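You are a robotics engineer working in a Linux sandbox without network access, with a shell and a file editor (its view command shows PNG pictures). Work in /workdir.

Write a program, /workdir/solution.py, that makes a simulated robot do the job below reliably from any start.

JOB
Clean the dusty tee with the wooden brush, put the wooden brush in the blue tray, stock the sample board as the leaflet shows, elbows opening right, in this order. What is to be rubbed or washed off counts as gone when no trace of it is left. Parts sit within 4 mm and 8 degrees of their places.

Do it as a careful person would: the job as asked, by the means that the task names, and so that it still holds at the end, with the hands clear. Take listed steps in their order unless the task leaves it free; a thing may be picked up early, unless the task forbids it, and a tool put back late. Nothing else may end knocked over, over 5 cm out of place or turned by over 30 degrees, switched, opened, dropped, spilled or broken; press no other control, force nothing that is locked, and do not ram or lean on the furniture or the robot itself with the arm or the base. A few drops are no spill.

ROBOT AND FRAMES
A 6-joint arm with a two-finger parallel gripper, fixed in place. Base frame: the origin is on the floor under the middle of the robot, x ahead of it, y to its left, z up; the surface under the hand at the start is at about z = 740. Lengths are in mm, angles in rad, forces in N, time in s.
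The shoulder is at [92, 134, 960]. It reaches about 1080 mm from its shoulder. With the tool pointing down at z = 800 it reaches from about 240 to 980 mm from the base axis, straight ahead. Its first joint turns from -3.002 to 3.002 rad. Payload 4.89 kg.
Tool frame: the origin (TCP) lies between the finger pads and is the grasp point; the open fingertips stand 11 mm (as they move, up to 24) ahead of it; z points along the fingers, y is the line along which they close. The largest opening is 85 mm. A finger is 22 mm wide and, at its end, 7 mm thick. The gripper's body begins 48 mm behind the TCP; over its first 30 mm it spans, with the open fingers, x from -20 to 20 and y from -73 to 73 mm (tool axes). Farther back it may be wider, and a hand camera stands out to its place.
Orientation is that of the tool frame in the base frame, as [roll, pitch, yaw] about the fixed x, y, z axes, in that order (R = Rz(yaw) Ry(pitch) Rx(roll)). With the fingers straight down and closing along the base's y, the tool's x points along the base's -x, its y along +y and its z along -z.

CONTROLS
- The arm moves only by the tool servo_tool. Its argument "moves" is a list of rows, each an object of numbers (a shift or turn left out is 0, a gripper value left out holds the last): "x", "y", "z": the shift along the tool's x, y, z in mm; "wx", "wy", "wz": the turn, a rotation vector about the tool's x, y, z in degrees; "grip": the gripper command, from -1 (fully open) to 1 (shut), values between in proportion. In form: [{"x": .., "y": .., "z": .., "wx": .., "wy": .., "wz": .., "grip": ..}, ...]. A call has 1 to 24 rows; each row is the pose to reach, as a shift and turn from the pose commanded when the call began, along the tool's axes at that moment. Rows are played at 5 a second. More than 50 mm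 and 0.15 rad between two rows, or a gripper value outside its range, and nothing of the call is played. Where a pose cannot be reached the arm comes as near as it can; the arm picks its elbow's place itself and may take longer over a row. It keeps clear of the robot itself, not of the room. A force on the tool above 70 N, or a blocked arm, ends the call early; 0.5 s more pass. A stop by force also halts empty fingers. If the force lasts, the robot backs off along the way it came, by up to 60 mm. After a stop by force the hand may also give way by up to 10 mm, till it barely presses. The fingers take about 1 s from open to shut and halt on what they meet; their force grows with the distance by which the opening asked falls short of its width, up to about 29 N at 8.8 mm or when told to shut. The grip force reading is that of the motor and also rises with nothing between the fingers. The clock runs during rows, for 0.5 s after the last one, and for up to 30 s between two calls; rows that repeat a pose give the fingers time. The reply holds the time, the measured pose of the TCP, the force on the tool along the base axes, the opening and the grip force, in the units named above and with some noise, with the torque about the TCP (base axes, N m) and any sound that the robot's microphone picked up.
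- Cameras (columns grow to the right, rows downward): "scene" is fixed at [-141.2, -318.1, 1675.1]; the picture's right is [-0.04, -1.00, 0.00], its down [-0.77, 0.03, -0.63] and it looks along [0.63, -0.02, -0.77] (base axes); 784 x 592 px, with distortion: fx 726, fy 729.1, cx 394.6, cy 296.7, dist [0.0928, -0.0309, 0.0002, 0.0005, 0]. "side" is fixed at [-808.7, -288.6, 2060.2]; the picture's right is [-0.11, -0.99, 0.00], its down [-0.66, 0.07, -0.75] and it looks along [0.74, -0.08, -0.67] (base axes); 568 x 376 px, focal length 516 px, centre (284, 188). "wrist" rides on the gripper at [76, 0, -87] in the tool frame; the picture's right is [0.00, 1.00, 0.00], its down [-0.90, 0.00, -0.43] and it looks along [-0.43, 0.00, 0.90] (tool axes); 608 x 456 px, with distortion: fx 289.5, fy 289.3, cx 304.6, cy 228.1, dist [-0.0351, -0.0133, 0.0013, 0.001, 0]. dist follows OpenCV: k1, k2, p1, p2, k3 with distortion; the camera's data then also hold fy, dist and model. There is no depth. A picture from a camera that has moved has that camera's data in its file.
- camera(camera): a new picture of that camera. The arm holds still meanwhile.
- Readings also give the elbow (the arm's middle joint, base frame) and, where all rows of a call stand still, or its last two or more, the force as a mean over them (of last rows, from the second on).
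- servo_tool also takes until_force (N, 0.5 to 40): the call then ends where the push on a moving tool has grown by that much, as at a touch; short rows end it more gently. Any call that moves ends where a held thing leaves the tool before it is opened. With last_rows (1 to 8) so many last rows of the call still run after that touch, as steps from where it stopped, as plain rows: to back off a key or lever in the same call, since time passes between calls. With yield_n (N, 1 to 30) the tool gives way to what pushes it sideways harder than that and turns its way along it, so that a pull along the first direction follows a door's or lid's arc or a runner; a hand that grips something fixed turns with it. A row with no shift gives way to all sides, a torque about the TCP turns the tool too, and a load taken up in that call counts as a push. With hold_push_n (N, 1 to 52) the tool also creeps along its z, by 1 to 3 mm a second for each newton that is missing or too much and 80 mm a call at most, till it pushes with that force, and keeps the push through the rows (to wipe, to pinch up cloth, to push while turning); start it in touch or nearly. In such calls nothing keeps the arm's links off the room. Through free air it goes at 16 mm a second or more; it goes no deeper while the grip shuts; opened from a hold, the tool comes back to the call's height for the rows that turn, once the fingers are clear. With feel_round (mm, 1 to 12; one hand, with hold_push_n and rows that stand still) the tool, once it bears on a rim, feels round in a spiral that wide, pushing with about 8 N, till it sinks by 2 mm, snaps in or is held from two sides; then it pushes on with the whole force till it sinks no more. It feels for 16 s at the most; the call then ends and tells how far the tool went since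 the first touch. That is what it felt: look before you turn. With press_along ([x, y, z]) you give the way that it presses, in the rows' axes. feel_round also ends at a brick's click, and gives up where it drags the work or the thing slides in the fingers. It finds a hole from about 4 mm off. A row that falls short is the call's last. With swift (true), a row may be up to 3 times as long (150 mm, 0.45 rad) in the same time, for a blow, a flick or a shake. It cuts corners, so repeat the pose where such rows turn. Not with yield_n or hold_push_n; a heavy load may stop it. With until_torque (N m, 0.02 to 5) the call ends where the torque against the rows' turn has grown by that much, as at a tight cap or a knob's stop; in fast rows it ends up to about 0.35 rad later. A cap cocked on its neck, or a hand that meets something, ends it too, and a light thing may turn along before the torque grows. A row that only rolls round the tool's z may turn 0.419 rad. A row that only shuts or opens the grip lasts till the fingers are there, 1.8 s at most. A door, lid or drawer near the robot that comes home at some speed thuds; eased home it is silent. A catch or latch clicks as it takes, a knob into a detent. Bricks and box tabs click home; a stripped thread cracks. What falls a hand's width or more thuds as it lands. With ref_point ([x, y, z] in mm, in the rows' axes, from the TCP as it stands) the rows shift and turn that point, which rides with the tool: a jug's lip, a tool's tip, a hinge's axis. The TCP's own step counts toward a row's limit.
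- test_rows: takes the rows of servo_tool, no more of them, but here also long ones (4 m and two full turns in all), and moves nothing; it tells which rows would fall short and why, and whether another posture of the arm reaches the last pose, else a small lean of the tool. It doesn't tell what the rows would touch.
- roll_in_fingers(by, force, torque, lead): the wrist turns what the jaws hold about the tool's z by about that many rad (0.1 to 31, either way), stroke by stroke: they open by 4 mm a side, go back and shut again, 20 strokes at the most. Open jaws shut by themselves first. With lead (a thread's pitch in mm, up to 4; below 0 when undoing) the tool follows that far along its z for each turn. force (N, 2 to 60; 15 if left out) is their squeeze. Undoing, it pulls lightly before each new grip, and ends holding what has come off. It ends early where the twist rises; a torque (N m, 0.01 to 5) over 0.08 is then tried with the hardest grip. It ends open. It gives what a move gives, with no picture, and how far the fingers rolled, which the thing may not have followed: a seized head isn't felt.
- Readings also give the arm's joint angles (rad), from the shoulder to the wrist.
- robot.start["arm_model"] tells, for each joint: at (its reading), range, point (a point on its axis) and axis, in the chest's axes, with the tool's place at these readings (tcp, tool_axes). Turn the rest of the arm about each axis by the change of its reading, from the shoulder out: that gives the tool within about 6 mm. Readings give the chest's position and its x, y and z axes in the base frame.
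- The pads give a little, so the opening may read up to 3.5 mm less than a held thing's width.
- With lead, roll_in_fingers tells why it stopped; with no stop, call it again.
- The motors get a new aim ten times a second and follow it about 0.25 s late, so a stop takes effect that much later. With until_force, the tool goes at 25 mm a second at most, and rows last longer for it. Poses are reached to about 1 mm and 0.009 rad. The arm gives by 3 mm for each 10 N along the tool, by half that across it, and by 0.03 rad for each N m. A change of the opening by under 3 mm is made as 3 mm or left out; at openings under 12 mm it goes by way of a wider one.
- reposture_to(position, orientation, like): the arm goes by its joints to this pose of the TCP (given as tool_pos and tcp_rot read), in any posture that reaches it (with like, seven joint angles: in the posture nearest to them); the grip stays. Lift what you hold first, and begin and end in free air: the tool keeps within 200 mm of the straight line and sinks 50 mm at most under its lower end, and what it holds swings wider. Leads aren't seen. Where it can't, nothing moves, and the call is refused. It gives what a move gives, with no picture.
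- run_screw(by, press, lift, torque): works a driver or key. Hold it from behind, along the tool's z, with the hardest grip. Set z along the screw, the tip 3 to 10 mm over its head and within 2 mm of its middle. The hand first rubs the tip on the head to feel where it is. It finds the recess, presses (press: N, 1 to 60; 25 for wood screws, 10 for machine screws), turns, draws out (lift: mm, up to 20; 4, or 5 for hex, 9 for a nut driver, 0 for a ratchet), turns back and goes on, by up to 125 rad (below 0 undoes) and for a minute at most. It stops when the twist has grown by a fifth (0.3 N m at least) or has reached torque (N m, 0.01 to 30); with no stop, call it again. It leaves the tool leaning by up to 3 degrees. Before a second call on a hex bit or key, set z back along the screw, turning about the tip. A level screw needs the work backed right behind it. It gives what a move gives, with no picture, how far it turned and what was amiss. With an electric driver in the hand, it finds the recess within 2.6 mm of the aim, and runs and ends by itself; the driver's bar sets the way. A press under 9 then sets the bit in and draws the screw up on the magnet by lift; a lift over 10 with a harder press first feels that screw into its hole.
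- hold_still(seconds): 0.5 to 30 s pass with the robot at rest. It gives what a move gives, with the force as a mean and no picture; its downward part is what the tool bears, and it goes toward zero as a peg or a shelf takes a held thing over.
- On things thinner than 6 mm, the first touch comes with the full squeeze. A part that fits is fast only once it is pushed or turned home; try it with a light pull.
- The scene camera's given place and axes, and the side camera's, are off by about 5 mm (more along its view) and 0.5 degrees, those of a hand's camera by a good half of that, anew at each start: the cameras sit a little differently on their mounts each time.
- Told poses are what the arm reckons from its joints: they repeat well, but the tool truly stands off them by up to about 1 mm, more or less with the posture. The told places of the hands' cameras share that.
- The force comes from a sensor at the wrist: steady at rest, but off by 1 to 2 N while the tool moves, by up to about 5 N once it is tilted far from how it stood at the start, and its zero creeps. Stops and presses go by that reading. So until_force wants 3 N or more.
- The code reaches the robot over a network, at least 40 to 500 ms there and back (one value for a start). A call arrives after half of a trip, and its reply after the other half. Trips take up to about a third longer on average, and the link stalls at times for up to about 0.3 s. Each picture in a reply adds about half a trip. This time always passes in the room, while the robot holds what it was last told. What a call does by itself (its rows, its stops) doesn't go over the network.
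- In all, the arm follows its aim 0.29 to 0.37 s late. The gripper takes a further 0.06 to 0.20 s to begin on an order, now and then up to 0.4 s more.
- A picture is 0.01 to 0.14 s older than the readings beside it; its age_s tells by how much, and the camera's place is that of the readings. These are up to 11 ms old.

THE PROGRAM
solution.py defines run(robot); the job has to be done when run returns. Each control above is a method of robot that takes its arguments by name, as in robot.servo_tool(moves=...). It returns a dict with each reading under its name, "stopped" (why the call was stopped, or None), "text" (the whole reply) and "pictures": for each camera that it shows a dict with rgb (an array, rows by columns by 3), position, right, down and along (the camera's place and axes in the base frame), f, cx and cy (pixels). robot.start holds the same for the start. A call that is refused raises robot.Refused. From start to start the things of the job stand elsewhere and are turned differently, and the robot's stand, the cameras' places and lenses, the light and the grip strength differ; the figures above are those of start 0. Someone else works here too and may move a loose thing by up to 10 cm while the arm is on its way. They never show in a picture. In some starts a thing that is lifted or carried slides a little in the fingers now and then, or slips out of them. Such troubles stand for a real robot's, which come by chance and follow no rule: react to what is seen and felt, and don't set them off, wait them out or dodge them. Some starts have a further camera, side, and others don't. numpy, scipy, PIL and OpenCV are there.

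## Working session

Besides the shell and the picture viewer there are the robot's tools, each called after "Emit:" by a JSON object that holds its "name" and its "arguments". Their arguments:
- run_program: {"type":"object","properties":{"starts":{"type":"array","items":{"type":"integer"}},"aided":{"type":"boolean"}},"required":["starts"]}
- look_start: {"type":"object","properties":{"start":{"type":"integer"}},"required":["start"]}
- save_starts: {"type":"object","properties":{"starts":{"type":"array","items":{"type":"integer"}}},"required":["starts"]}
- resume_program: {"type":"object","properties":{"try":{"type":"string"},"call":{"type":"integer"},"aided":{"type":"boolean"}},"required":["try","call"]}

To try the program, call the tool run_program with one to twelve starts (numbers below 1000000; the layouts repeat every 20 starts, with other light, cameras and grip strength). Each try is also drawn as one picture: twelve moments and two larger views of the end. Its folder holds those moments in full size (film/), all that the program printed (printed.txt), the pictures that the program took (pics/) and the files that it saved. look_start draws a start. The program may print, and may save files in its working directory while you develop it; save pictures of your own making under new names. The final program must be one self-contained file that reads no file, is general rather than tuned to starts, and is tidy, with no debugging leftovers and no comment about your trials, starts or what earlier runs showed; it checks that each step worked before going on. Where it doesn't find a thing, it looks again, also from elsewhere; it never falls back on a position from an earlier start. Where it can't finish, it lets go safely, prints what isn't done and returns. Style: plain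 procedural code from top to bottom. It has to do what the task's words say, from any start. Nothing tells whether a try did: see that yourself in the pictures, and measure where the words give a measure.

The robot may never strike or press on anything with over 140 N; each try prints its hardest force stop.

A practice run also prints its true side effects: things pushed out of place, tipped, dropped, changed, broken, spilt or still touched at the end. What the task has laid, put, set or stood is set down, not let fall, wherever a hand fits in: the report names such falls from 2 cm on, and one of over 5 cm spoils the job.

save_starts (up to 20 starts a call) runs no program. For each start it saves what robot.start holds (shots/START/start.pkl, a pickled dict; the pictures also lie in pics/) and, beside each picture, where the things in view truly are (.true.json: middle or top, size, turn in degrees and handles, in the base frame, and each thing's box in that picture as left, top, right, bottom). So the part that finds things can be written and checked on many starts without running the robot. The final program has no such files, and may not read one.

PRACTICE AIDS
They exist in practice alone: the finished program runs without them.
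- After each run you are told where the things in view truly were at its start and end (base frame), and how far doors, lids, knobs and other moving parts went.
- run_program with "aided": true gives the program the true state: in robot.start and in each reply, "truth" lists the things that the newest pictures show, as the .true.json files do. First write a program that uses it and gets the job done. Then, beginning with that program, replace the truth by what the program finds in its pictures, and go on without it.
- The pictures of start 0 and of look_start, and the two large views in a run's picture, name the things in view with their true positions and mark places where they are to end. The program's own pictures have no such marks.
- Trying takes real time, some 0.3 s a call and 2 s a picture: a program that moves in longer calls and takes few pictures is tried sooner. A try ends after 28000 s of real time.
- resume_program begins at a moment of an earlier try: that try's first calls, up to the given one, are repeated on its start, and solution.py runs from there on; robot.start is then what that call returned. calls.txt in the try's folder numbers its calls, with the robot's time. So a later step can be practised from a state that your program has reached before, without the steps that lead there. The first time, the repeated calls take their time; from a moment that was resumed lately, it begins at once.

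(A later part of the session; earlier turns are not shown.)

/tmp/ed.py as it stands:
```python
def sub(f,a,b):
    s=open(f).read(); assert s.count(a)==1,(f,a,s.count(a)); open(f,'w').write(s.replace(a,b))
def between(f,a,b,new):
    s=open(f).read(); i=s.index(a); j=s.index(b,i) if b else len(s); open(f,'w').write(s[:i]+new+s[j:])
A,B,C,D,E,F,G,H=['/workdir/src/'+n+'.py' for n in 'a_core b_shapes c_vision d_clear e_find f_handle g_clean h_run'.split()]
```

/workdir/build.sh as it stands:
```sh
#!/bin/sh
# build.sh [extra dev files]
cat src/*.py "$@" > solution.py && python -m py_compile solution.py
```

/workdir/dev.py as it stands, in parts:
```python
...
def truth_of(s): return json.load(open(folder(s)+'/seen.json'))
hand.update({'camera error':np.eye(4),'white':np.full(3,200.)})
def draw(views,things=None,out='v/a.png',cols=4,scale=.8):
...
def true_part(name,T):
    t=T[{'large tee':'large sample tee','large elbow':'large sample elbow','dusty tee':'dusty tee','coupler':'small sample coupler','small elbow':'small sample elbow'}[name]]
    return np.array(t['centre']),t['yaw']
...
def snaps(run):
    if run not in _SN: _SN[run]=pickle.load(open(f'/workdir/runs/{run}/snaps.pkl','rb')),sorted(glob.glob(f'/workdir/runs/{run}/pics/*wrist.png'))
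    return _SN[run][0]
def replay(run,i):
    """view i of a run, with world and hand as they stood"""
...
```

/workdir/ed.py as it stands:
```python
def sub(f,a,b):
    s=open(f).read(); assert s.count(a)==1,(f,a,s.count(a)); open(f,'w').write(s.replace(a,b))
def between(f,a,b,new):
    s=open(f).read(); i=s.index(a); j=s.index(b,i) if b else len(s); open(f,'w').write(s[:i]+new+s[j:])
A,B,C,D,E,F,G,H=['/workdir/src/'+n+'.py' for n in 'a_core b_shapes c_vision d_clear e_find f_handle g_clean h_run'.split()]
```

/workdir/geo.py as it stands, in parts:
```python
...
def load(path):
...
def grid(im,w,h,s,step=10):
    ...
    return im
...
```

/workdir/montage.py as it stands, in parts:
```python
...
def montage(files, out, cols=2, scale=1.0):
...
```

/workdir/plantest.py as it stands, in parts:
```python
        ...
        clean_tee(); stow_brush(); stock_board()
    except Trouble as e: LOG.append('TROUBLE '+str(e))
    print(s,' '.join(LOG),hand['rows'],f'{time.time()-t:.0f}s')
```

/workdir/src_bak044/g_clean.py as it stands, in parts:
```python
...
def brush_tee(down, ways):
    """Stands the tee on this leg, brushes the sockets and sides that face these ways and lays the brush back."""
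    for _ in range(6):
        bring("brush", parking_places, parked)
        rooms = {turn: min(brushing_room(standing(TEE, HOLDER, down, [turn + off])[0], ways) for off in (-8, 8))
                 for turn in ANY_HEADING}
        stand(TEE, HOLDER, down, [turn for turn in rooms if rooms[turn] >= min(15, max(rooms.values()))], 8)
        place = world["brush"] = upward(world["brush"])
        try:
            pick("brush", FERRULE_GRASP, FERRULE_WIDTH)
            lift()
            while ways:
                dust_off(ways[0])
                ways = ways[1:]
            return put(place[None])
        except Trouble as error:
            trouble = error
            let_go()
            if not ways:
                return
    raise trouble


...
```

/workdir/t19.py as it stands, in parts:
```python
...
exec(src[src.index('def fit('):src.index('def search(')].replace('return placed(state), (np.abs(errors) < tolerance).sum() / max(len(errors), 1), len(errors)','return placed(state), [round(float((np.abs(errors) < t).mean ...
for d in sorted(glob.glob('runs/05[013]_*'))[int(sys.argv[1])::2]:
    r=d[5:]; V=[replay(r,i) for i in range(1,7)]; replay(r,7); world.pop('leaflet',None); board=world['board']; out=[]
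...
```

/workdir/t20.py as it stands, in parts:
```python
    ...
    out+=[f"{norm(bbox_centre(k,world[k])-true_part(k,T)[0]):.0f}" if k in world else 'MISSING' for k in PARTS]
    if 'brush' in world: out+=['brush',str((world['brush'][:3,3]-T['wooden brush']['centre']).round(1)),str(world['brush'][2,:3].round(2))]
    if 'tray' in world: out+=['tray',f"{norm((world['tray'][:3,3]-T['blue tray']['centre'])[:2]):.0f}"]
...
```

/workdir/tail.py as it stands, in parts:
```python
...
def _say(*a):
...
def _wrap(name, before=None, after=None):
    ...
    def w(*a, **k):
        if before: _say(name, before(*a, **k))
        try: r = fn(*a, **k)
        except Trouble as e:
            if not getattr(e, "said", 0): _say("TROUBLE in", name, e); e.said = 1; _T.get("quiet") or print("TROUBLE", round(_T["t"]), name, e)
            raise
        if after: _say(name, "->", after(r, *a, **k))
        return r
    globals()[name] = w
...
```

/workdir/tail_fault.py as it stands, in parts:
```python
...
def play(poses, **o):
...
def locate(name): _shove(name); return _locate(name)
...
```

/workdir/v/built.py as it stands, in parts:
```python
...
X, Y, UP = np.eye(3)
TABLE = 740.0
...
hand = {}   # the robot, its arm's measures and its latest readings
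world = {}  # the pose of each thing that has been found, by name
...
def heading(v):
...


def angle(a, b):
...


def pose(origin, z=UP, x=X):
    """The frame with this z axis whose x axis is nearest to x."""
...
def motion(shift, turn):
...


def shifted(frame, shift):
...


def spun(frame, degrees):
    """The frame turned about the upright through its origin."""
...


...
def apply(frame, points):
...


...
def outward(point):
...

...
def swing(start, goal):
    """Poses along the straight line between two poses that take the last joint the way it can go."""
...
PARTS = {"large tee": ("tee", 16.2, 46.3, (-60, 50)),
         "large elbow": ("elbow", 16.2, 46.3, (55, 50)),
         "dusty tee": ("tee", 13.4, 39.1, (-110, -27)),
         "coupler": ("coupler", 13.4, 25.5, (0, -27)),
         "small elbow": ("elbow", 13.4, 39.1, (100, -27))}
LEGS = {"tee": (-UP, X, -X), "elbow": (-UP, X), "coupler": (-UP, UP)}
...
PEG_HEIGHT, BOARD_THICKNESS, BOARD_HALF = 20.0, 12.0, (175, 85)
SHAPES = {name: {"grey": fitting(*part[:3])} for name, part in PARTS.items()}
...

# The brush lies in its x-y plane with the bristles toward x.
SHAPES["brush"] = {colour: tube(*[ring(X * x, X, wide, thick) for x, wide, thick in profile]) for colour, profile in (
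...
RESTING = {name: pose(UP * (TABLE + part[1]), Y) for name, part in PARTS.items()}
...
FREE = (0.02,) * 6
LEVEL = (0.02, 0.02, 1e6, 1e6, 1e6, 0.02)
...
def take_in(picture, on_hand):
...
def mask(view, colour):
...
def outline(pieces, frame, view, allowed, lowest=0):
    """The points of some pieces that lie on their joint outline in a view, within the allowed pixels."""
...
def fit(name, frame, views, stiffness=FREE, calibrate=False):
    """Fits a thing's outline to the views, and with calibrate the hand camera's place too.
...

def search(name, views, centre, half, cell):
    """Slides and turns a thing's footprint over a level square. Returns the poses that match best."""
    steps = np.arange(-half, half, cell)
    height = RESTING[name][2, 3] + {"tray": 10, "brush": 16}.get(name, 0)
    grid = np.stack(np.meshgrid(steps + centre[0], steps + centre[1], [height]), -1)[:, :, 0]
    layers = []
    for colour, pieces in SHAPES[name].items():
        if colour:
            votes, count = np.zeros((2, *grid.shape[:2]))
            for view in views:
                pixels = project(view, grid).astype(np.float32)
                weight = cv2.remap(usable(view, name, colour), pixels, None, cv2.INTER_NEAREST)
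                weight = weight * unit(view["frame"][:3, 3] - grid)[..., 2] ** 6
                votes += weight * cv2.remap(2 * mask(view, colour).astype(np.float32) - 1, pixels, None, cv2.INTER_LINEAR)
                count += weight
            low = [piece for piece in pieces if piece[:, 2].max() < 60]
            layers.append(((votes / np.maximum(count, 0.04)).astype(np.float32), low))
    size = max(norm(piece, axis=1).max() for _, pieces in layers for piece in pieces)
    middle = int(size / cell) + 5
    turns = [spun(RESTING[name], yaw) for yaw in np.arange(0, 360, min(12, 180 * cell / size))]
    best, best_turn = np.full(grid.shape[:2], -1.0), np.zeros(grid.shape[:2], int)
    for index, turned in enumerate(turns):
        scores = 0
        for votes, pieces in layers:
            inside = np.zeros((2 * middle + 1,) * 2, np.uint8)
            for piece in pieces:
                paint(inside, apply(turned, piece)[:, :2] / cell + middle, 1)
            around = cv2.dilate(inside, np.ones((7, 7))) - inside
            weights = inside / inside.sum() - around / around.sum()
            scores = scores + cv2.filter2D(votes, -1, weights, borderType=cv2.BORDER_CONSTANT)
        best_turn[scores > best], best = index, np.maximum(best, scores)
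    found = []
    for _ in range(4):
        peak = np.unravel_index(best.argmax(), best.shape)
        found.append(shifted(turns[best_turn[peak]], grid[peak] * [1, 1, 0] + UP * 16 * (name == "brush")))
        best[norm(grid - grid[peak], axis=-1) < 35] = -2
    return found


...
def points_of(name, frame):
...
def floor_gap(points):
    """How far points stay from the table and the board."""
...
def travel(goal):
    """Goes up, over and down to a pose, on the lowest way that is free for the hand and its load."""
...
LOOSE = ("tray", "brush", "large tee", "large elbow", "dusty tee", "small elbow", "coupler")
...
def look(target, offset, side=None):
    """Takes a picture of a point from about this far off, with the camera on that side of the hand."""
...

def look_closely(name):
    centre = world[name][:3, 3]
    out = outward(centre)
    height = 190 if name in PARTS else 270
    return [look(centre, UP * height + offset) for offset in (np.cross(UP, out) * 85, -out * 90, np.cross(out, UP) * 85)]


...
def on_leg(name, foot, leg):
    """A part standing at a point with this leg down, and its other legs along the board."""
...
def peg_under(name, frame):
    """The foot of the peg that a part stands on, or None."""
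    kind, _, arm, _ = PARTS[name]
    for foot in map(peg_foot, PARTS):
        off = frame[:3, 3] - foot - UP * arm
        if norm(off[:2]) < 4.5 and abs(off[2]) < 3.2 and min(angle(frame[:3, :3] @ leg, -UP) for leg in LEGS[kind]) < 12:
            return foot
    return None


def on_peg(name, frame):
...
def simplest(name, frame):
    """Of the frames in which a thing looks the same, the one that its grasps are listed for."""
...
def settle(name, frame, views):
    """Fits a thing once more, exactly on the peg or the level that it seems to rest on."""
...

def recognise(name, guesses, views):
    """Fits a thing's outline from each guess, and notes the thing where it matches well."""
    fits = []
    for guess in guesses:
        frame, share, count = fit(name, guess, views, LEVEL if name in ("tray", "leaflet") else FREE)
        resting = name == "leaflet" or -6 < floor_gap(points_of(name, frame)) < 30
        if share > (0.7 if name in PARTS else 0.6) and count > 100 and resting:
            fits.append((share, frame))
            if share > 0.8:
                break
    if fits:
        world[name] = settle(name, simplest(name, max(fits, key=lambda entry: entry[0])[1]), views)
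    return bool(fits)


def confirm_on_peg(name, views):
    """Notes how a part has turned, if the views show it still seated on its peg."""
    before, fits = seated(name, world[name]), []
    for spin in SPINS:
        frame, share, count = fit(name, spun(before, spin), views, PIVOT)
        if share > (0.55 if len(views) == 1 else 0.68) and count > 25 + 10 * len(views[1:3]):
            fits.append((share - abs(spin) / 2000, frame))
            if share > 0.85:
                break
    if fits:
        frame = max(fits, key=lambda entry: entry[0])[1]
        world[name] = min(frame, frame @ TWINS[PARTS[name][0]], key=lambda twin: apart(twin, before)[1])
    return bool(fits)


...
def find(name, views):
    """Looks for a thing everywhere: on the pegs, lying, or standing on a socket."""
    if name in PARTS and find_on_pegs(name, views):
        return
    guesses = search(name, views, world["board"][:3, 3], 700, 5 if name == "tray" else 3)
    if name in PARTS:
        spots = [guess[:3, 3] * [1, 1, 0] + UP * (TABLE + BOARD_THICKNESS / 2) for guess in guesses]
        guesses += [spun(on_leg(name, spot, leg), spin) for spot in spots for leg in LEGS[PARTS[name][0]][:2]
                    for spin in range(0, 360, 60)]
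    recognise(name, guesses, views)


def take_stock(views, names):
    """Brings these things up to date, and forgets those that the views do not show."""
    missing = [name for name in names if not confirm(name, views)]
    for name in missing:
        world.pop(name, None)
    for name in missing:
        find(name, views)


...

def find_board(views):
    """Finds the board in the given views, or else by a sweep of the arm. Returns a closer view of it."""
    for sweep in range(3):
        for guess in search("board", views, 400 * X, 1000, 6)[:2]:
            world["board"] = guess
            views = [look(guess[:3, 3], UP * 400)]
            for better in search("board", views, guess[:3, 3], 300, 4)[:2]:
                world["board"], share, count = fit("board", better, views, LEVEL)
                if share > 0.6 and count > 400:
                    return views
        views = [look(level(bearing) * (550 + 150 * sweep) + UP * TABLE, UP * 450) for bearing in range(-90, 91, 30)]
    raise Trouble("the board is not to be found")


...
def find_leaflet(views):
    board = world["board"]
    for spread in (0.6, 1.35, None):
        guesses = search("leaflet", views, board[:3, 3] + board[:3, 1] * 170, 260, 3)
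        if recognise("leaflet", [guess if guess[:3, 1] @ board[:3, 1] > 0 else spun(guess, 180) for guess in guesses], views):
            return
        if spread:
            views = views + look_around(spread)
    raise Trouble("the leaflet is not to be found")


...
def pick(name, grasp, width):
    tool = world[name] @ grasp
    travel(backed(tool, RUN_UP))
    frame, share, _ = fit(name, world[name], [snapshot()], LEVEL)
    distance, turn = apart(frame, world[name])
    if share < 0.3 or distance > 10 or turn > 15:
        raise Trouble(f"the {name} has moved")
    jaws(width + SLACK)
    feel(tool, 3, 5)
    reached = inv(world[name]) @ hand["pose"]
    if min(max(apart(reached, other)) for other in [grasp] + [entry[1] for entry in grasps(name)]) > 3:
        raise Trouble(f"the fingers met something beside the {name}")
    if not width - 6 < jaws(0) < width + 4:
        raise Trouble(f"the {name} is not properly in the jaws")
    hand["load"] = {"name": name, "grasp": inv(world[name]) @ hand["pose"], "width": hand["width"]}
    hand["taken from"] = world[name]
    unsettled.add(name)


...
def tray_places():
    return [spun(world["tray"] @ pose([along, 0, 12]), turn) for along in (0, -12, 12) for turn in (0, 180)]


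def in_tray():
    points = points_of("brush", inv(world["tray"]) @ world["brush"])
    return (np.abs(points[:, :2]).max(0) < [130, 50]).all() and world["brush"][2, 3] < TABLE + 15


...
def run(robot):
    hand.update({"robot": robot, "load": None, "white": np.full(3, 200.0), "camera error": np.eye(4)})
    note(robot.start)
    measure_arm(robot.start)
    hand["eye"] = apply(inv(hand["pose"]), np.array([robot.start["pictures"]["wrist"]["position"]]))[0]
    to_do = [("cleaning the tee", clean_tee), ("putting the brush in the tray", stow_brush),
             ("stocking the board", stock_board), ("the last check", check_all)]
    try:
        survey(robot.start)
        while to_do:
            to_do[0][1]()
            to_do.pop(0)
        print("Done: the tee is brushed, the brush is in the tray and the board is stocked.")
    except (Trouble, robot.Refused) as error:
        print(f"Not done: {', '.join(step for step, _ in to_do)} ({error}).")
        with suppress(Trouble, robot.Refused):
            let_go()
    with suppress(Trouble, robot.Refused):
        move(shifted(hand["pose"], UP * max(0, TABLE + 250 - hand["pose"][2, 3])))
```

```bash
cd /workdir && cat > /tmp/p1.py <<'E'
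from ed import *
sub(C,'''def search(name, views, centre, half, cell):
''','''def search(name, stance, views, centre, half, cell):
''')
sub(C,'''    height = RESTING[name][2, 3] + {"tray": 10, "brush": 16}.get(name, 0)
''','''    height = stance[2, 3] + 10 * (name == "tray")
''')
sub(C,"turns = [spun(RESTING[name], yaw)","turns = [spun(stance, yaw)")
sub(C,'''grid[peak] * [1, 1, 0] + UP * 16 * (name == "brush")))''','''grid[peak] * [1, 1, 0]))''')
between(E,'    guesses = search(name, views, world["board"]','def take_stock','''    stances = [shifted(RESTING[name], UP * 16 * (name == "brush"))]
    if name in PARTS:
        stances += [on_leg(name, UP * (TABLE + BOARD_THICKNESS / 2), leg) for leg in LEGS[PARTS[name][0]][:2]]
    centre, cell = world["board"][:3, 3], 5 if name == "tray" else 3
    recognise(name, (guess for stance in stances for guess in search(name, stance, views, centre, 700, cell)), views)


''')
sub(E,'search("board", views, 400','search("board", RESTING["board"], views, 400')
sub(E,'search("board", views, guess','search("board", RESTING["board"], views, guess')
sub(E,'search("leaflet", views,','search("leaflet", RESTING["leaflet"], views,')
E
python /tmp/p1.py; cat > /tmp/q.py <<'E'
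from dev import *
r='053_start131'; S=snaps(r)
idx=[i for i,s in enumerate(S) if s['call']>777]
for a,b in ((0,9),(9,15),(15,21)):
    V=[replay(r,i) for i in idx[a:b]]; world.pop('dusty tee',None); t=time.time(); find('dusty tee',V); print(world.get('dusty tee',np.eye(4))[:3].round(2).tolist(),time.time()-t)
E
python /tmp/q.py; (python t20.py 0 '4[57]' > /tmp/a.txt 2>&1 &) ; python t20.py 1 '4[57]'; sleep 15; cat /tmp/a.txt
```

```text
[[0.99, 0.13, 0.02, 741.63], [-0.13, 0.99, -0.03, -407.8], [-0.03, 0.03, 1.0, 792.56]] 1.455759048461914
[[0.99, 0.13, 0.01, 742.37], [-0.13, 0.99, 0.01, -408.11], [-0.01, -0.01, 1.0, 791.36]] 1.086172342300415
[[0.29, -0.48, -0.83, 605.5], [-0.52, -0.8, 0.29, -999.7], [-0.8, 0.35, -0.48, 790.27]] 2.8286311626434326
045_start11 11 leaflet 7 2 1 0 1 1 brush [ 0.2 -0.5  0.7] [ 0.1  -0.15  0.98] tray 1 10s
045_start7 11 leaflet 3 1 1 2 1 1 brush [-0.5  1.3  0.9] [-0.09  0.07  0.99] tray 1 7s
047_start102 17 leaflet 3 2 3 2 2 2 brush [1.4 1.2 1.1] [-0.18 -0.09  0.98] tray 1 8s
047_start104 11 leaflet 4 2 2 1 1 2 brush [0.2 0.4 0.2] [ 0.08 -0.12  0.99] tray 1 7s
047_start108 11 leaflet 3 1 1 1 1 2 brush [-0.1  0.7  0.5] [-0.09 -0.02  1.  ] tray 1 8s
047_start110 11 leaflet 4 1 1 1 1 0 brush [-0.8 -0.4  0.5] [0.2  0.06 0.98] tray 1 8s
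047_start116 11 leaflet 6 737 0 1 1 1 brush [ 0.4 -0.8  0.4] [0.06 0.04 1.  ] tray 2 9s
047_start119 11 leaflet 4 459 3 1 2 1 brush [-1.7  0.   1.7] [ 0.04 -0.14  0.99] tray 2 10s
045_start0 11 leaflet 4 0 2 1 1 1 brush [-0.8 -0.7 -0.1] [-0.12 -0.25  0.96] tray 1 8s
045_start12 11 leaflet 9 1 1 1 1 1 brush [0.4 0.1 1.1] [0.02 0.   1.  ] tray 2 7s
047_start101 11 leaflet 9 2 2 2 2 1 brush [-2.7 -0.8  1. ] [0. 0. 1.] tray 2 10s
047_start103 11 leaflet 2 1 0 1 1 1 tray 1 8s
047_start106 11 leaflet 5 1 1 1 1 1 brush [-0.3 -0.3 -0.1] [ 0.04 -0.17  0.98] tray 1 8s
047_start109 11 leaflet 8 841 0 1 1 4 brush [-0.2 -1.6  0.4] [-0.07  0.13  0.99] tray 2 9s
047_start115 11 leaflet 6 910 2 2 2 1 brush [-0.7  1.5  0.2] [ 0.03 -0.05  1.  ] tray 1 12s
047_start118 11 leaflet 3 1 2 1 1 2 brush [-0.6  0.7 -0. ] [ 0. -0.  1.] tray 1 8s
```

```bash
cd /workdir && cat > /tmp/q.py <<'E'
from dev import *
ims=[]
for s in (116,119,109,115):
    r=f'047_start{s}'; V=[replay(r,i) for i in range(11)]; replay(r,11); print(s,'then:',world.get('large tee',np.eye(4))[:3,3].round()); name='large tee'; world.pop(name,None); T=truth_of(s%20)['large sample tee']; print(' true',T['centre'])
    stances=[RESTING[name]]+[on_leg(name, UP * (TABLE + 6), leg) for leg in LEGS['tee'][:2]]; best=None
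    for st in stances:
        R=[fit(name,g,V) for g in search(name,st,V,world['board'][:3,3],700,3)]
        print('  ',[(f[:3,3].round().astype(int).tolist(),round(sh,2),c) for f,sh,c in R])
    find(name,V); F=world.get(name)
    if F is not None:
        v=max(V,key=lambda v:len(outline(SHAPES[name]['grey'],F,v,v['clear']))); ims+=draw([v],{name:F},None)
montage(ims,'v/a.png',4,.62)
E
python /tmp/q.py | sed 's/np.float64//g'
```

```text
116 then: [1000. -287.  756.]
 true [1014.0, -279.0, 756.0]
   [([999, -287, 759], (0.75), 547), ([1052, 324, 747], (0.31), 116), ([448, -191, 751], (0.33), 278), ([619, -941, 747], (0.51), 174)]
   [([992, -279, 784], (0.43), 636), ([357, -238, 780], (0.44), 177), ([1059, 283, 797], (0.83), 89), ([99, -490, 785], (0.68), 114)]
   [([1060, 285, 796], (0.86), 90), ([611, -883, 790], (0.8), 127), ([984, -268, 789], (0.29), 577), ([585, -903, 788], (0.79), 119)]
119 then: [ 874. -196.  756.]
 true [865.0, -208.0, 756.0]
   [([874, -196, 757], (0.79), 918), ([571, -977, 745], (0.52), 200), ([1046, 282, 765], (0.3), 89), ([44, -554, 748], (0.23), 128)]
   [([1027, 243, 798], (0.91), 80), ([328, -260, 782], (0.23), 166), ([63, -523, 785], (0.55), 141), ([1166, -281, 777], (0.33), 239)]
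   [([1028, 244, 797], (0.9), 81), ([577, -924, 790], (0.7), 135), ([1002, 218, 796], (0.94), 109), ([552, -939, 787], (0.74), 132)]
109 then: [ 812. -142.  756.]
 true [813.0, -157.0, 756.0]
   [([812, -142, 756], (0.79), 757), ([605, -1009, 751], (0.72), 223), ([344, -281, 746], (0.59), 103), ([1358, -81, 761], (0.49), 200)]
   [([355, -285, 777], (0.42), 90), ([101, -560, 788], (0.55), 143), ([812, -142, 756], (0.6), 690), ([1226, -199, 780], (0.46), 280)]
   [([613, -959, 792], (0.72), 169), ([587, -974, 787], (0.84), 158), ([492, -166, 808], (0.64), 192), ([377, -271, 791], (0.8), 87)]
115 then: [871.  56. 756.]
 true [862.0, 42.0, 756.0]
   [([871, 56, 759], (0.73), 707), ([1042, 401, 757], (0.49), 103), ([601, -873, 739], (0.57), 220), ([222, -296, 747], (0.29), 155)]
   [([871, 56, 759], (0.62), 687), ([455, -125, 772], (0.49), 290), ([1040, 369, 796], (0.55), 106), ([1151, -110, 776], (0.46), 258)]
   [([610, -806, 787], (0.7), 150), ([1014, 360, 799], (0.45), 87), ([588, -833, 783], (0.8), 147), ([472, -114, 787], (0.36), 223)]
```

View /workdir/v/a.png

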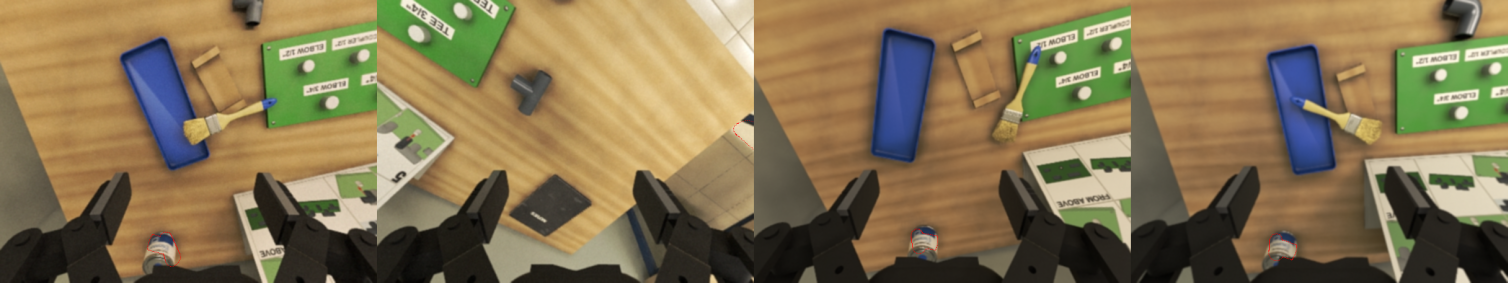

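```bash
cd /workdir && cat > t21.py <<'E'
from dev import *
out=[]
for d in sorted(glob.glob('runs/04[57]_*')+glob.glob('runs/05[013]_*'))[int(sys.argv[1])::2]:
    r=d[5:]; S=snaps(r); n=max(i for i,s in enumerate(S) if 'survey' in s['tags'])+1
    if n>=len(S): continue
    V=[replay(r,i) for i in range(1,n)]; replay(r,n); W=dict(world)
    for k in LOOSE:
        if k not in W: out.append((k,'survey',r,0,0)); continue
        f,sh,c=fit(k,W[k],V,LEVEL if k=='tray' else FREE); out.append((k,'survey',r,sh,c))
    done=set()
    for i in range(n,len(S)-3):
        if all('look_closely' in S[i+j]['tags'] for j in range(3)) and 'pick' in S[i+3]['tags']:
            w=S[i+3]['state'][0]; replay(r,i+3); k=min([k for k in LOOSE if k in w],key=lambda k:norm(w[k][:2,3]-hand['pose'][:2,3]))
            if k in done or on_peg(k,w[k]) or k=='tray': continue
            done.add(k); V=[replay(r,i+j) for j in range(3)]; replay(r,i+3); f,sh,c=fit(k,w[k],V); out.append((k,'close',r,sh,c))
pickle.dump(out,open(f'/tmp/o{sys.argv[1]}.pkl','wb'))
E
(python t21.py 0 &) ; python t21.py 1; sleep 20; python - <<'E'
import pickle,numpy as np
o=pickle.load(open('/tmp/o0.pkl','rb'))+pickle.load(open('/tmp/o1.pkl','rb'))
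for k,m in sorted({x[:2] for x in o}):
    R=sorted([x for x in o if x[:2]==(k,m)],key=lambda x:x[3]); print(k,m,len(R),'share',[f"{x[3]:.2f}({x[2][-3:]})" for x in R[:4]],'median',round(R[len(R)//2][3],2),'count',sorted(x[4] for x in R)[:4])
E
```

```text
brush close 47 share ['0.20(120)', '0.24(131)', '0.82(125)', '0.84(110)'] median 0.91 count [337, 345, 345, 348]
brush survey 47 share ['0.40(133)', '0.78(t11)', '0.78(125)', '0.79(101)'] median 0.86 count [319, 329, 331, 425]
coupler close 38 share ['0.88(102)', '0.90(103)', '0.90(138)', '0.90(106)'] median 0.93 count [216, 218, 218, 218]
coupler survey 47 share ['0.81(117)', '0.82(135)', '0.83(115)', '0.84(107)'] median 0.89 count [244, 247, 247, 247]
dusty tee close 42 share ['0.87(143)', '0.87(101)', '0.87(115)', '0.88(103)'] median 0.92 count [358, 358, 358, 358]
dusty tee survey 47 share ['0.75(115)', '0.77(115)', '0.81(135)', '0.82(101)'] median 0.9 count [280, 290, 292, 370]
large elbow close 42 share ['0.21(132)', '0.80(119)', '0.80(125)', '0.83(105)'] median 0.93 count [300, 306, 319, 347]
large elbow survey 47 share ['0.76(101)', '0.78(123)', '0.80(t11)', '0.80(118)'] median 0.85 count [509, 510, 512, 514]
large tee close 41 share ['0.19(121)', '0.79(119)', '0.80(125)', '0.82(115)'] median 0.89 count [398, 425, 427, 428]
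large tee survey 47 share ['0.72(143)', '0.74(123)', '0.74(116)', '0.75(115)'] median 0.85 count [446, 452, 466, 469]
small elbow close 36 share ['0.28(128)', '0.85(118)', '0.85(136)', '0.85(122)'] median 0.93 count [289, 293, 293, 294]
small elbow survey 47 share ['0.85(118)', '0.85(124)', '0.86(112)', '0.87(136)'] median 0.92 count [229, 242, 278, 282]
tray survey 47 share ['0.76(110)', '0.78(110)', '0.79(109)', '0.79(123)'] median 0.82 count [946, 947, 948, 952]
```

```bash
cd /workdir && cat > /tmp/p1.py <<'E'
from ed import *
between(E,'def recognise(','def confirm_on_peg','''def recognise(name, guesses, views):
    """Fits a thing's outline from each guess, and notes the thing where it matches best, if that is well enough."""
    fits, least = [], 0.7 if name in PARTS and len(views) <= 3 else 0.6
    for guess in guesses:
        frame, share, count = fit(name, guess, views, LEVEL if name in ("tray", "leaflet") else FREE)
        resting = name == "leaflet" or -6 < floor_gap(points_of(name, frame)) < 30
        if share > least and count > 120 and resting:
            fits.append((share * count / (count + 100), frame))
            if share > 0.8 and count > 200:
                break
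    if fits:
        world[name] = settle(name, simplest(name, max(fits, key=lambda entry: entry[0])[1]), views)
    return bool(fits)


''')
sub(E,'''    centre, cell = world["board"][:3, 3], 5 if name == "tray" else 3
    recognise(name, (guess for stance in stances for guess in search(name, stance, views, centre, 700, cell)), views)
''','''    area = world["board"][:3, 3], 480 if name in PARTS else 700, 5 if name == "tray" else 3
    recognise(name, (guess for stance in stances for guess in search(name, stance, views, *area)), views)
''')
E
python /tmp/p1.py; python - <<'E'
from dev import *
W=pickle.load(open('v/worlds.pkl','rb'))
print({k:np.max([np.abs(W[s][0][k][:2,3]-W[s][0]['board'][:2,3]) for s in range(20)],0).round().tolist() for k in LOOSE})
E
(python t20.py 0 '4[57]' > /tmp/a.txt 2>&1;python t20.py 0 '5[03]' >> /tmp/a.txt 2>&1 ) & python t20.py 1 '4[57]' >/tmp/b.txt; python t20.py 1 '5[03]' >> /tmp/b.txt; wait; cat /tmp/a.txt /tmp/b.txt | sed 's/\[[^]]*\]//2' | cut -c5-
```

```text
{'tray': [345.0, 328.0], 'brush': [364.0, 267.0], 'large tee': [302.0, 331.0], 'large elbow': [185.0, 167.0], 'dusty tee': [279.0, 141.0], 'small elbow': [152.0, 349.0], 'coupler': [86.0, 227.0]}
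start0 11 leaflet 4 0 2 1 1 1 brush [-0.8 -0.7 -0.1]  tray 1 8s
start12 11 leaflet 9 1 1 1 1 1 brush [0.4 0.1 1.1]  tray 2 6s
start101 11 leaflet 9 2 2 2 2 1 brush [-2.7 -0.8  1. ]  tray 2 9s
start103 11 leaflet 2 1 0 1 1 1 tray 1 7s
start106 11 leaflet 5 1 1 1 1 1 brush [-0.3 -0.3 -0.1]  tray 1 7s
start109 11 leaflet 8 0 0 1 1 4 brush [-0.2 -1.6  0.4]  tray 2 8s
start115 11 leaflet 6 2 2 2 2 1 brush [-0.7  1.5  0.2]  tray 1 10s
start118 11 leaflet 3 1 2 1 1 2 brush [-0.6  0.7 -0. ]  tray 1 6s
start100 11 leaflet 4 1 1 1 1 0 brush [ 0.5 -1.6 -0.9]  tray 1 7s
start107 11 leaflet 4 0 1 1 1 1 brush [-0.6  1.4  1.5]  tray 1 6s
start110 11 leaflet 4 1 1 1 1 0 brush [-0.8 -0.7  0. ]  tray 1 7s
start112 11 leaflet 9 1 1 1 1 2 brush [-0.3  1.6  2.5]  tray 1 8s
start114 11 leaflet 10 1 1 1 1 1 brush [0.1 0.8 0.2]  tray 1 6s
start117 11 leaflet 5 1 1 1 1 1 brush [-0.1  0.3  0.8]  tray 1 8s
start131 11 leaflet 8 1 1 1 1 3 brush [ 0.5 -1.3  0.1]  tray 1 6s
start133 11 leaflet 6 4 1 1 1 2 brush [ 0.4  1.4 -0.6]  tray 0 6s
start135 11 leaflet 6 1 2 2 1 1 brush [-0.4  1.2  0.9]  tray 1 10s
start137 17 leaflet 8 2 2 1 1 2 brush [1.7 0.  1.2]  tray 1 6s
start139 19 leaflet 3 1 1 1 1 1 brush [-0.3 -0.4  1.8]  tray 1 7s
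start11 11 leaflet 7 2 1 0 1 1 brush [ 0.2 -0.5  0.7]  tray 1 10s
start7 11 leaflet 3 1 1 2 1 1 brush [-0.5  1.3  0.9]  tray 1 6s
start102 17 leaflet 3 2 3 2 2 2 brush [1.4 1.2 1.1]  tray 1 7s
start104 11 leaflet 4 2 2 1 1 2 brush [0.2 0.4 0.2]  tray 1 7s
start108 11 leaflet 3 1 1 1 1 2 brush [-0.1  0.7  0.5]  tray 1 7s
start110 11 leaflet 4 1 1 1 1 0 brush [-0.8 -0.4  0.5]  tray 1 6s
start116 11 leaflet 6 1 0 1 1 1 brush [ 0.4 -0.8  0.4]  tray 2 8s
start119 11 leaflet 4 1 3 1 2 1 brush [-1.7  0.   1.7]  tray 2 8s
start105 11 leaflet 7 2 2 1 1 1 brush [ 0.6 -0.1 -0.3]  tray 1 6s
start108 11 leaflet 2 1 1 1 1 2 brush [-0.2  0.7  0.6]  tray 1 6s
start111 11 leaflet 7 0 1 2 1 1 brush [-0.9 -2.6  0.5]  tray 2 6s
start113 11 leaflet 6 4 2 1 1 2 brush [ 0.6  1.2 -0.1]  tray 0 7s
start115 11 leaflet 6 2 2 2 1 1 brush [-0.4  1.5  0.6]  tray 1 10s
start123 11 leaflet 4 1 4 2 2 2 brush [ 1.6 -0.4  0.9]  tray 2 10s
start132 11 leaflet 7 4 1 2 1 2 brush [1.2 2.2 3.1]  tray 1 6s
start134 11 leaflet 10 1 2 1 1 1 brush [-0.5 -0.3 -0.4]  tray 1 6s
start136 11 leaflet 7 1 1 1 1 1 brush [ 1.  -0.3  0.7]  tray 1 8s
start138 11 leaflet 5 1 1 0 1 1 brush [-0.1 -0.2 -0. ]  tray 0 7s
start143 11 leaflet 5 1 3 1 1 1 brush [ 0.9 -0.4  1.2]  tray 1 7s
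```

```bash
cd /workdir && cat > /tmp/q.py <<'E'
from dev import *
r='047_start103'; V=[replay(r,i) for i in range(11)]; replay(r,11); name='brush'; print(world.pop(name)[:3].round(2)); print(truth_of(3)['wooden brush']['centre'])
for VV in (V,V[1:]):
    R=[(g,*fit(name,g,VV)) for g in search(name,shifted(RESTING[name],UP*16),VV,world['board'][:3,3],700,3)]
    print([(g[:2,3].round().tolist(),round(heading(g[:3,0])),f[:3,3].round().tolist(),round(float(sh),2),c) for g,f,sh,c in R])
ims=draw([V[i] for i in (0,4,5,6)],{'brush':R[0][1]},None)+[cv2.cvtColor(mask(V[i],'yellow')*255+mask(V[i],'blue')*120,cv2.COLOR_GRAY2BGR) for i in (0,4,5,6)]
montage(ims,'v/a.png',4,.62)
E
python /tmp/q.py; head -3 runs/047_start103/log.txt | cut -c1-330
```

```text
[[-1.0000e-01 -9.9000e-01 -1.0000e-01  3.3353e+02]
 [ 9.8000e-01 -1.2000e-01  1.5000e-01 -4.2819e+02]
 [-1.6000e-01 -9.0000e-02  9.8000e-01  7.6209e+02]]
[334.0, -429.0, 761.0]
[([526.0, -886.0], 178, [528.0, -889.0, 771.0], 0.25, 280), ([532.0, -925.0], -154, [531.0, -922.0, 756.0], 0.29, 269), ([679.0, -865.0], 17, [681.0, -863.0, 760.0], 0.16, 414), ([685.0, -904.0], -9, [687.0, -907.0, 758.0], 0.23, 324)]
[([526.0, -886.0], 178, [528.0, -889.0, 771.0], 0.25, 280), ([532.0, -925.0], -154, [531.0, -922.0, 756.0], 0.29, 269), ([679.0, -865.0], 17, [681.0, -863.0, 760.0], 0.18, 371), ([334.0, -427.0], 95, [334.0, -428.0, 762.0], 0.96, 330)]
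[39 c23 p11] take_stock 
[39 c23 p11] take_stock -> ['board', 'leaflet', 'tray', 'brush', 'large tee', 'large elbow', 'dusty tee', 'small elbow', 'coupler']
[39 c23 p11] survey -> board [697.7, -344.7, 752.0] x-135.0 up[-0.0, 0.0, 1.0]; leaflet [766.0, -541.2, 740.0] x-124.6 up[0.0, -0.45, 0.89]; tray [353.2, -529.4, 740.0] x144.2 up[-0.0, -0.0, 1.0]; brush [333.5, -428.2, 762.1] x95.9 up[-0.16, -0.09, 0.98]; large tee [876.2, -179.0, 760.3] x128.3 up[0.03, -1.0, 0.07]; large elbow 
```

View /workdir/v/a.png

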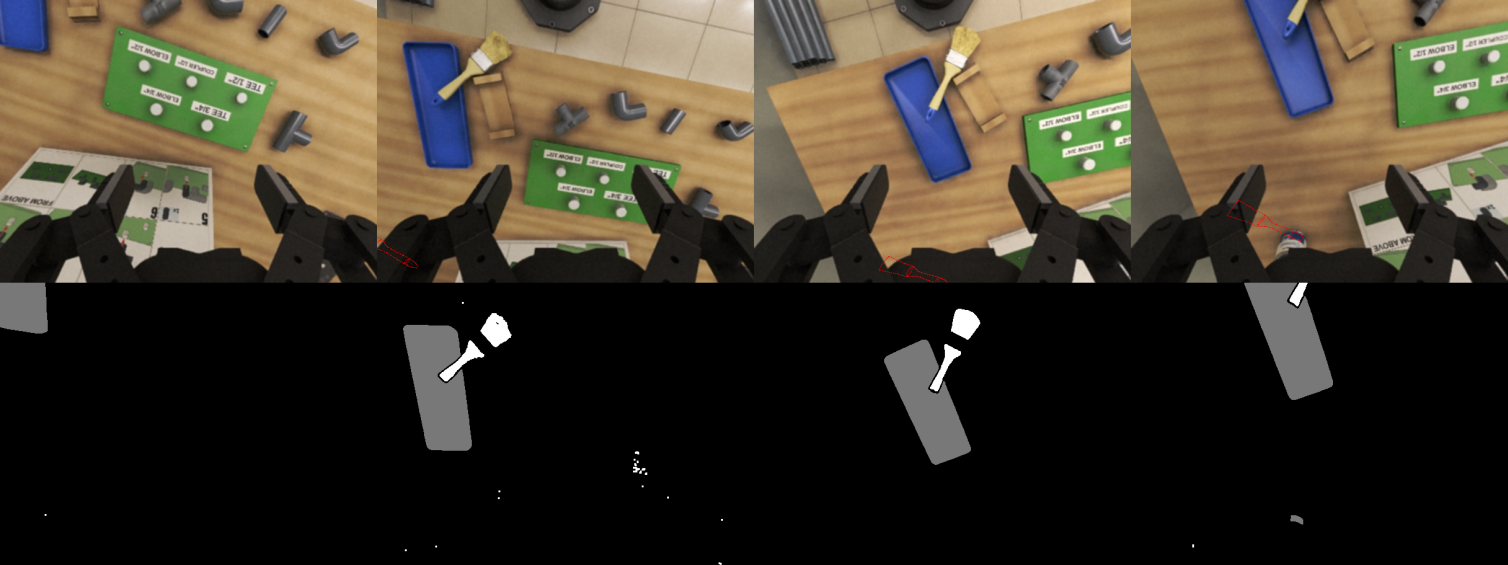

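```bash
cd /workdir && cat > /tmp/p1.py <<'E'
from ed import *
sub(C,"votes += weight * cv2.remap(2 * mask(view, colour).astype(np.float32) - 1, pixels, None, cv2.INTER_LINEAR)","votes += weight * cv2.remap(mask(view, colour).astype(np.float32), pixels, None, cv2.INTER_LINEAR)")
sub(C,"    for _ in range(4):\n        peak","    for _ in range(6):\n        peak")
E
python /tmp/p1.py; cat > t22.py <<'E'
# rank of the true place among the search's guesses, for each thing
from dev import *
from collections import Counter
RK={}
def rank(k,gs,F,tol): RK.setdefault(k,Counter())[next((i for i,g in enumerate(gs) if norm(g[:2,3]-F[:2,3])<tol),9)]+=1
for d in sorted(glob.glob('runs/04[57]_*')+glob.glob('runs/05[013]_*'))[int(sys.argv[1])::2]:
    r=d[5:]; S=snaps(r); n=max(i for i,s in enumerate(S) if 'survey' in s['tags'])+1; s=int(r.split('start')[1])
    V=[replay(r,i) for i in range(n)]; W0=pickle.load(open('v/worlds.pkl','rb'))[s%20][0]; replay(r,min(n,len(S)-1)); world.clear(); world['board']=W0['board']
    rank('leaflet',search('leaflet',RESTING['leaflet'],V[:7],W0['board'][:3,3]+W0['board'][:3,1]*170,260,3),W0['leaflet'],45); world['leaflet']=W0['leaflet']
    for k in LOOSE:
        rank(k,search(k,shifted(RESTING[k],UP*16*(k=='brush')),V,W0['board'][:3,3],480 if k in PARTS else 700,5 if k=='tray' else 3),W0[k],25); world[k]=W0[k]
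    world.clear(); hand.update({'camera error':np.eye(4),'white':np.full(3,200.)}); V0=replay(r,0); world.clear()
    rank('board close',search('board',RESTING['board'],[V0],W0['board'][:3,3],300,4),W0['board'],15)
    P=[load(f) for f in sorted(glob.glob(d+'/pics/000_*.png')) if 'wrist' not in f]
    if P: rank('board far',search('board',RESTING['board'],[take_in(p,False) for p in P],400*X,1000,6),W0['board'],60)
print({k:dict(v) for k,v in RK.items()})
E
python t22.py 0 & python t22.py 1; wait; ls runs/053_start139/pics | head -4
```

```text
{'leaflet': {0: 24}, 'tray': {0: 24}, 'brush': {3: 3, 0: 16, 2: 4, 1: 1}, 'large tee': {0: 24}, 'large elbow': {0: 24}, 'dusty tee': {0: 24}, 'small elbow': {0: 24}, 'coupler': {0: 24}, 'board close': {0: 24}, 'board far': {0: 24}}
{'leaflet': {0: 24}, 'tray': {0: 24}, 'brush': {0: 19, 3: 4, 2: 1}, 'large tee': {0: 24}, 'large elbow': {0: 24}, 'dusty tee': {0: 24}, 'small elbow': {0: 24}, 'coupler': {0: 24}, 'board close': {0: 24}, 'board far': {0: 24}}
000_scene.json
000_scene.png
000_side.json
000_side.png
```

```bash
cd /workdir && cat > /tmp/p1.py <<'E'
from ed import *
sub(C,"weights = inside / inside.sum() - around / around.sum()","weights = (inside / inside.sum() - around / around.sum()) * np.sqrt(inside.sum())")
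sub(C,"np.full(grid.shape[:2], -1.0)","np.full(grid.shape[:2], -np.inf)")
sub(C,"< 35] = -2","< 35] = -np.inf")
E
python /tmp/p1.py; sed -i "s/if norm(g\[:2,3\]-F\[:2,3\])<tol)/if norm(g[:2,3]-F[:2,3])<tol and (k[:5] not in ('board','brush') or g[:3,0]@F[:3,0]>.9))/" t22.py; python t22.py 0 & python t22.py 1; wait
```

```text
{'leaflet': {0: 24}, 'tray': {0: 24}, 'brush': {0: 24}, 'large tee': {0: 24}, 'large elbow': {0: 24}, 'dusty tee': {0: 24}, 'small elbow': {0: 24}, 'coupler': {0: 24}, 'board close': {0: 24}, 'board far': {0: 24}}
{'leaflet': {0: 24}, 'tray': {0: 24}, 'brush': {0: 24}, 'large tee': {0: 24}, 'large elbow': {0: 24}, 'dusty tee': {0: 24}, 'small elbow': {0: 24}, 'coupler': {0: 24}, 'board close': {0: 24}, 'board far': {0: 24}}
```

```bash
cd /workdir; awk 'length>120{print FILENAME":"FNR": "$0}' src/*.py; python -m pyflakes --version 2>&1 | head -1
```

```text
src/b_shapes.py:51:     ("yellow", ((-65, 9.8, 4.8), (-45, 8.8, 4.8), (-12, 6.2, 4.5), (0, 6.8, 4.5), (8, 11, 5), (18, 17, 5.5), (25, 18, 5.5))),
src/e_find.py:36:     return [look(centre, UP * height + offset) for offset in (np.cross(UP, out) * 85, -out * 90, np.cross(out, UP) * 85)]
src/e_find.py:64:         if norm(off[:2]) < 4.5 and abs(off[2]) < 3.2 and min(angle(frame[:3, :3] @ leg, -UP) for leg in LEGS[kind]) < 12:
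src/e_find.py:222:         if recognise("leaflet", [guess if guess[:3, 1] @ board[:3, 1] > 0 else spun(guess, 180) for guess in guesses], views):
src/f_handle.py:159:     if not play([shifted(step, pivot - apply(step, inside[None])[0]) for step in swing(hand["pose"], tool)], until_force=15):
src/f_handle.py:201:         spots = [spun(world["board"] @ pose([x, y, 6]), turn) for x, y, turn in product((-60, 0, 60), (10, -64), (0, 180))]
src/f_handle.py:215:     return [shifted(spot @ motion(0 * UP, X * np.radians(roll)), UP * abs(roll) / 4) for spot in spots for roll in rolls]
python3.13: No module named pyflakes
```

```bash
cd /workdir && python - <<'E'
import glob,re
for d in sorted(glob.glob('runs/04[4-9]_*')+glob.glob('runs/05*')):
    try: L=open(d+'/log.txt').read().split('\n')
    except: continue
    for i,l in enumerate(L):
        if l.endswith('take_stock ') and i>3:
            prev=[x for x in L[max(0,i-12):i]]
            if not any('TROUBLE' in x or 'FAULT' in x or 'take_stock' in x for x in prev):
                nxt=next((x for x in L[i:] if 'locate ->' in x),'')
                print(d[5:],L[i-1][:70],'||',nxt[:80])
E
```

```text
051_start120 [778 c378 p109] locate -> large tee [705.5, -408.8, 798.3] x-134.7 up[ || [820 c403 p121] locate -> large elbow [484.6, -301.3, 756.2] x59.5 up[-0.0, -1.0
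```

```bash
cd /workdir && cat > /tmp/p1.py <<'E'
from ed import *
sub(B,'''    ("yellow", ((-65, 9.8, 4.8), (-45, 8.8, 4.8), (-12, 6.2, 4.5), (0, 6.8, 4.5), (8, 11, 5), (18, 17, 5.5), (25, 18, 5.5))),
''','''    ("yellow", ((-65, 9.8, 4.8), (-45, 8.8, 4.8), (-12, 6.2, 4.5), (0, 6.8, 4.5), (8, 11, 5), (18, 17, 5.5),
                (25, 18, 5.5))),
''')
sub(B,'# The brush lies in its x-y plane with the bristles toward x.','# The brush lies in its x-y plane with the bristles toward x. A profile lists x, half the width and half the thickness.')
sub(E,'''    out = outward(centre)
    height = 190 if name in PARTS else 270
    return [look(centre, UP * height + offset) for offset in (np.cross(UP, out) * 85, -out * 90, np.cross(out, UP) * 85)]
''','''    out, above = outward(centre), UP * (190 if name in PARTS else 270)
    return [look(centre, above + offset) for offset in (np.cross(UP, out) * 85, -out * 90, np.cross(out, UP) * 85)]
''')
sub(E,'''    for foot in map(peg_foot, PARTS):
        off = frame[:3, 3] - foot - UP * arm
        if norm(off[:2]) < 4.5 and abs(off[2]) < 3.2 and min(angle(frame[:3, :3] @ leg, -UP) for leg in LEGS[kind]) < 12:
''','''    tilt = min(angle(frame[:3, :3] @ leg, -UP) for leg in LEGS[kind])
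    for foot in map(peg_foot, PARTS):
        off = frame[:3, 3] - foot - UP * arm
        if norm(off[:2]) < 4.5 and abs(off[2]) < 3.2 and tilt < 12:
''')
sub(E,'''        if recognise("leaflet", [guess if guess[:3, 1] @ board[:3, 1] > 0 else spun(guess, 180) for guess in guesses], views):
''','''        facing = [guess if guess[:3, 1] @ board[:3, 1] > 0 else spun(guess, 180) for guess in guesses]
        if recognise("leaflet", facing, views):
''')
sub(F,'''    if not play([shifted(step, pivot - apply(step, inside[None])[0]) for step in swing(hand["pose"], tool)], until_force=15):
''','''    steps = [shifted(step, pivot - apply(step, inside[None])[0]) for step in swing(hand["pose"], tool)]
    if not play(steps, until_force=15):
''')
sub(F,'''        spots = [spun(world["board"] @ pose([x, y, 6]), turn) for x, y, turn in product((-60, 0, 60), (10, -64), (0, 180))]
''','''        lanes = product((-60, 0, 60), (10, -64), (X, -X))
        spots = [world["board"] @ pose([x, y, 6], UP, way) for x, y, way in lanes]
''')
sub(F,'''    return [shifted(spot @ motion(0 * UP, X * np.radians(roll)), UP * abs(roll) / 4) for spot in spots for roll in rolls]
''','''    return [spot @ motion(UP * abs(roll) / 4, X * np.radians(roll)) for spot, roll in product(spots, rolls)]
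''')
sub(E,'''def find_board(views):''','''def where(name):
    """A thing's pose; it is looked for first if it was lost from sight."""
    if name not in world:
        locate(name)
    return world[name]


def find_board(views):''')
sub(F,'''    tool = world[name] @ grasp
    travel(backed''','''    tool = where(name) @ grasp
    travel(backed''')
sub(H,'spun(world["tray"] @','spun(where("tray") @')
sub(H,'inv(world["tray"]) @ world["brush"]','inv(where("tray")) @ where("brush")')
sub(H,"    except (Trouble, robot.Refused) as error:","    except Exception as error:")
E
python /tmp/p1.py; awk 'length>120{print FILENAME":"FNR": "$0}' src/*.py; sed -i 's/except Trouble as e:$/except Trouble as e:/' tail.py; python - <<'E'
s=open('/workdir/tail.py').read()
s=s.replace('''            raise
        if after''','''            raise
        except Exception: _say(_tb.format_exc()); raise
        if after''')
open('/workdir/tail.py','w').write(s)
E
./build.sh tail.py tail_fault.py && python plantest.py 5 | cut -c1-300
```

```text
5 brush:38a3>35a9 dusty t:45a0>45a0 brush:45a0>45a0 dusty t:45a0>45a0 brush:45a0>45a0 brush:0a0>0a3 dusty t:0a0>0a0 large t:40a0>50a0 large e:35a0>55a0 large e:0a0>0a0 dusty t:0a0>0a0 coupler:35a0>55a0 small e:35a0>55a0 4342 22s
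```

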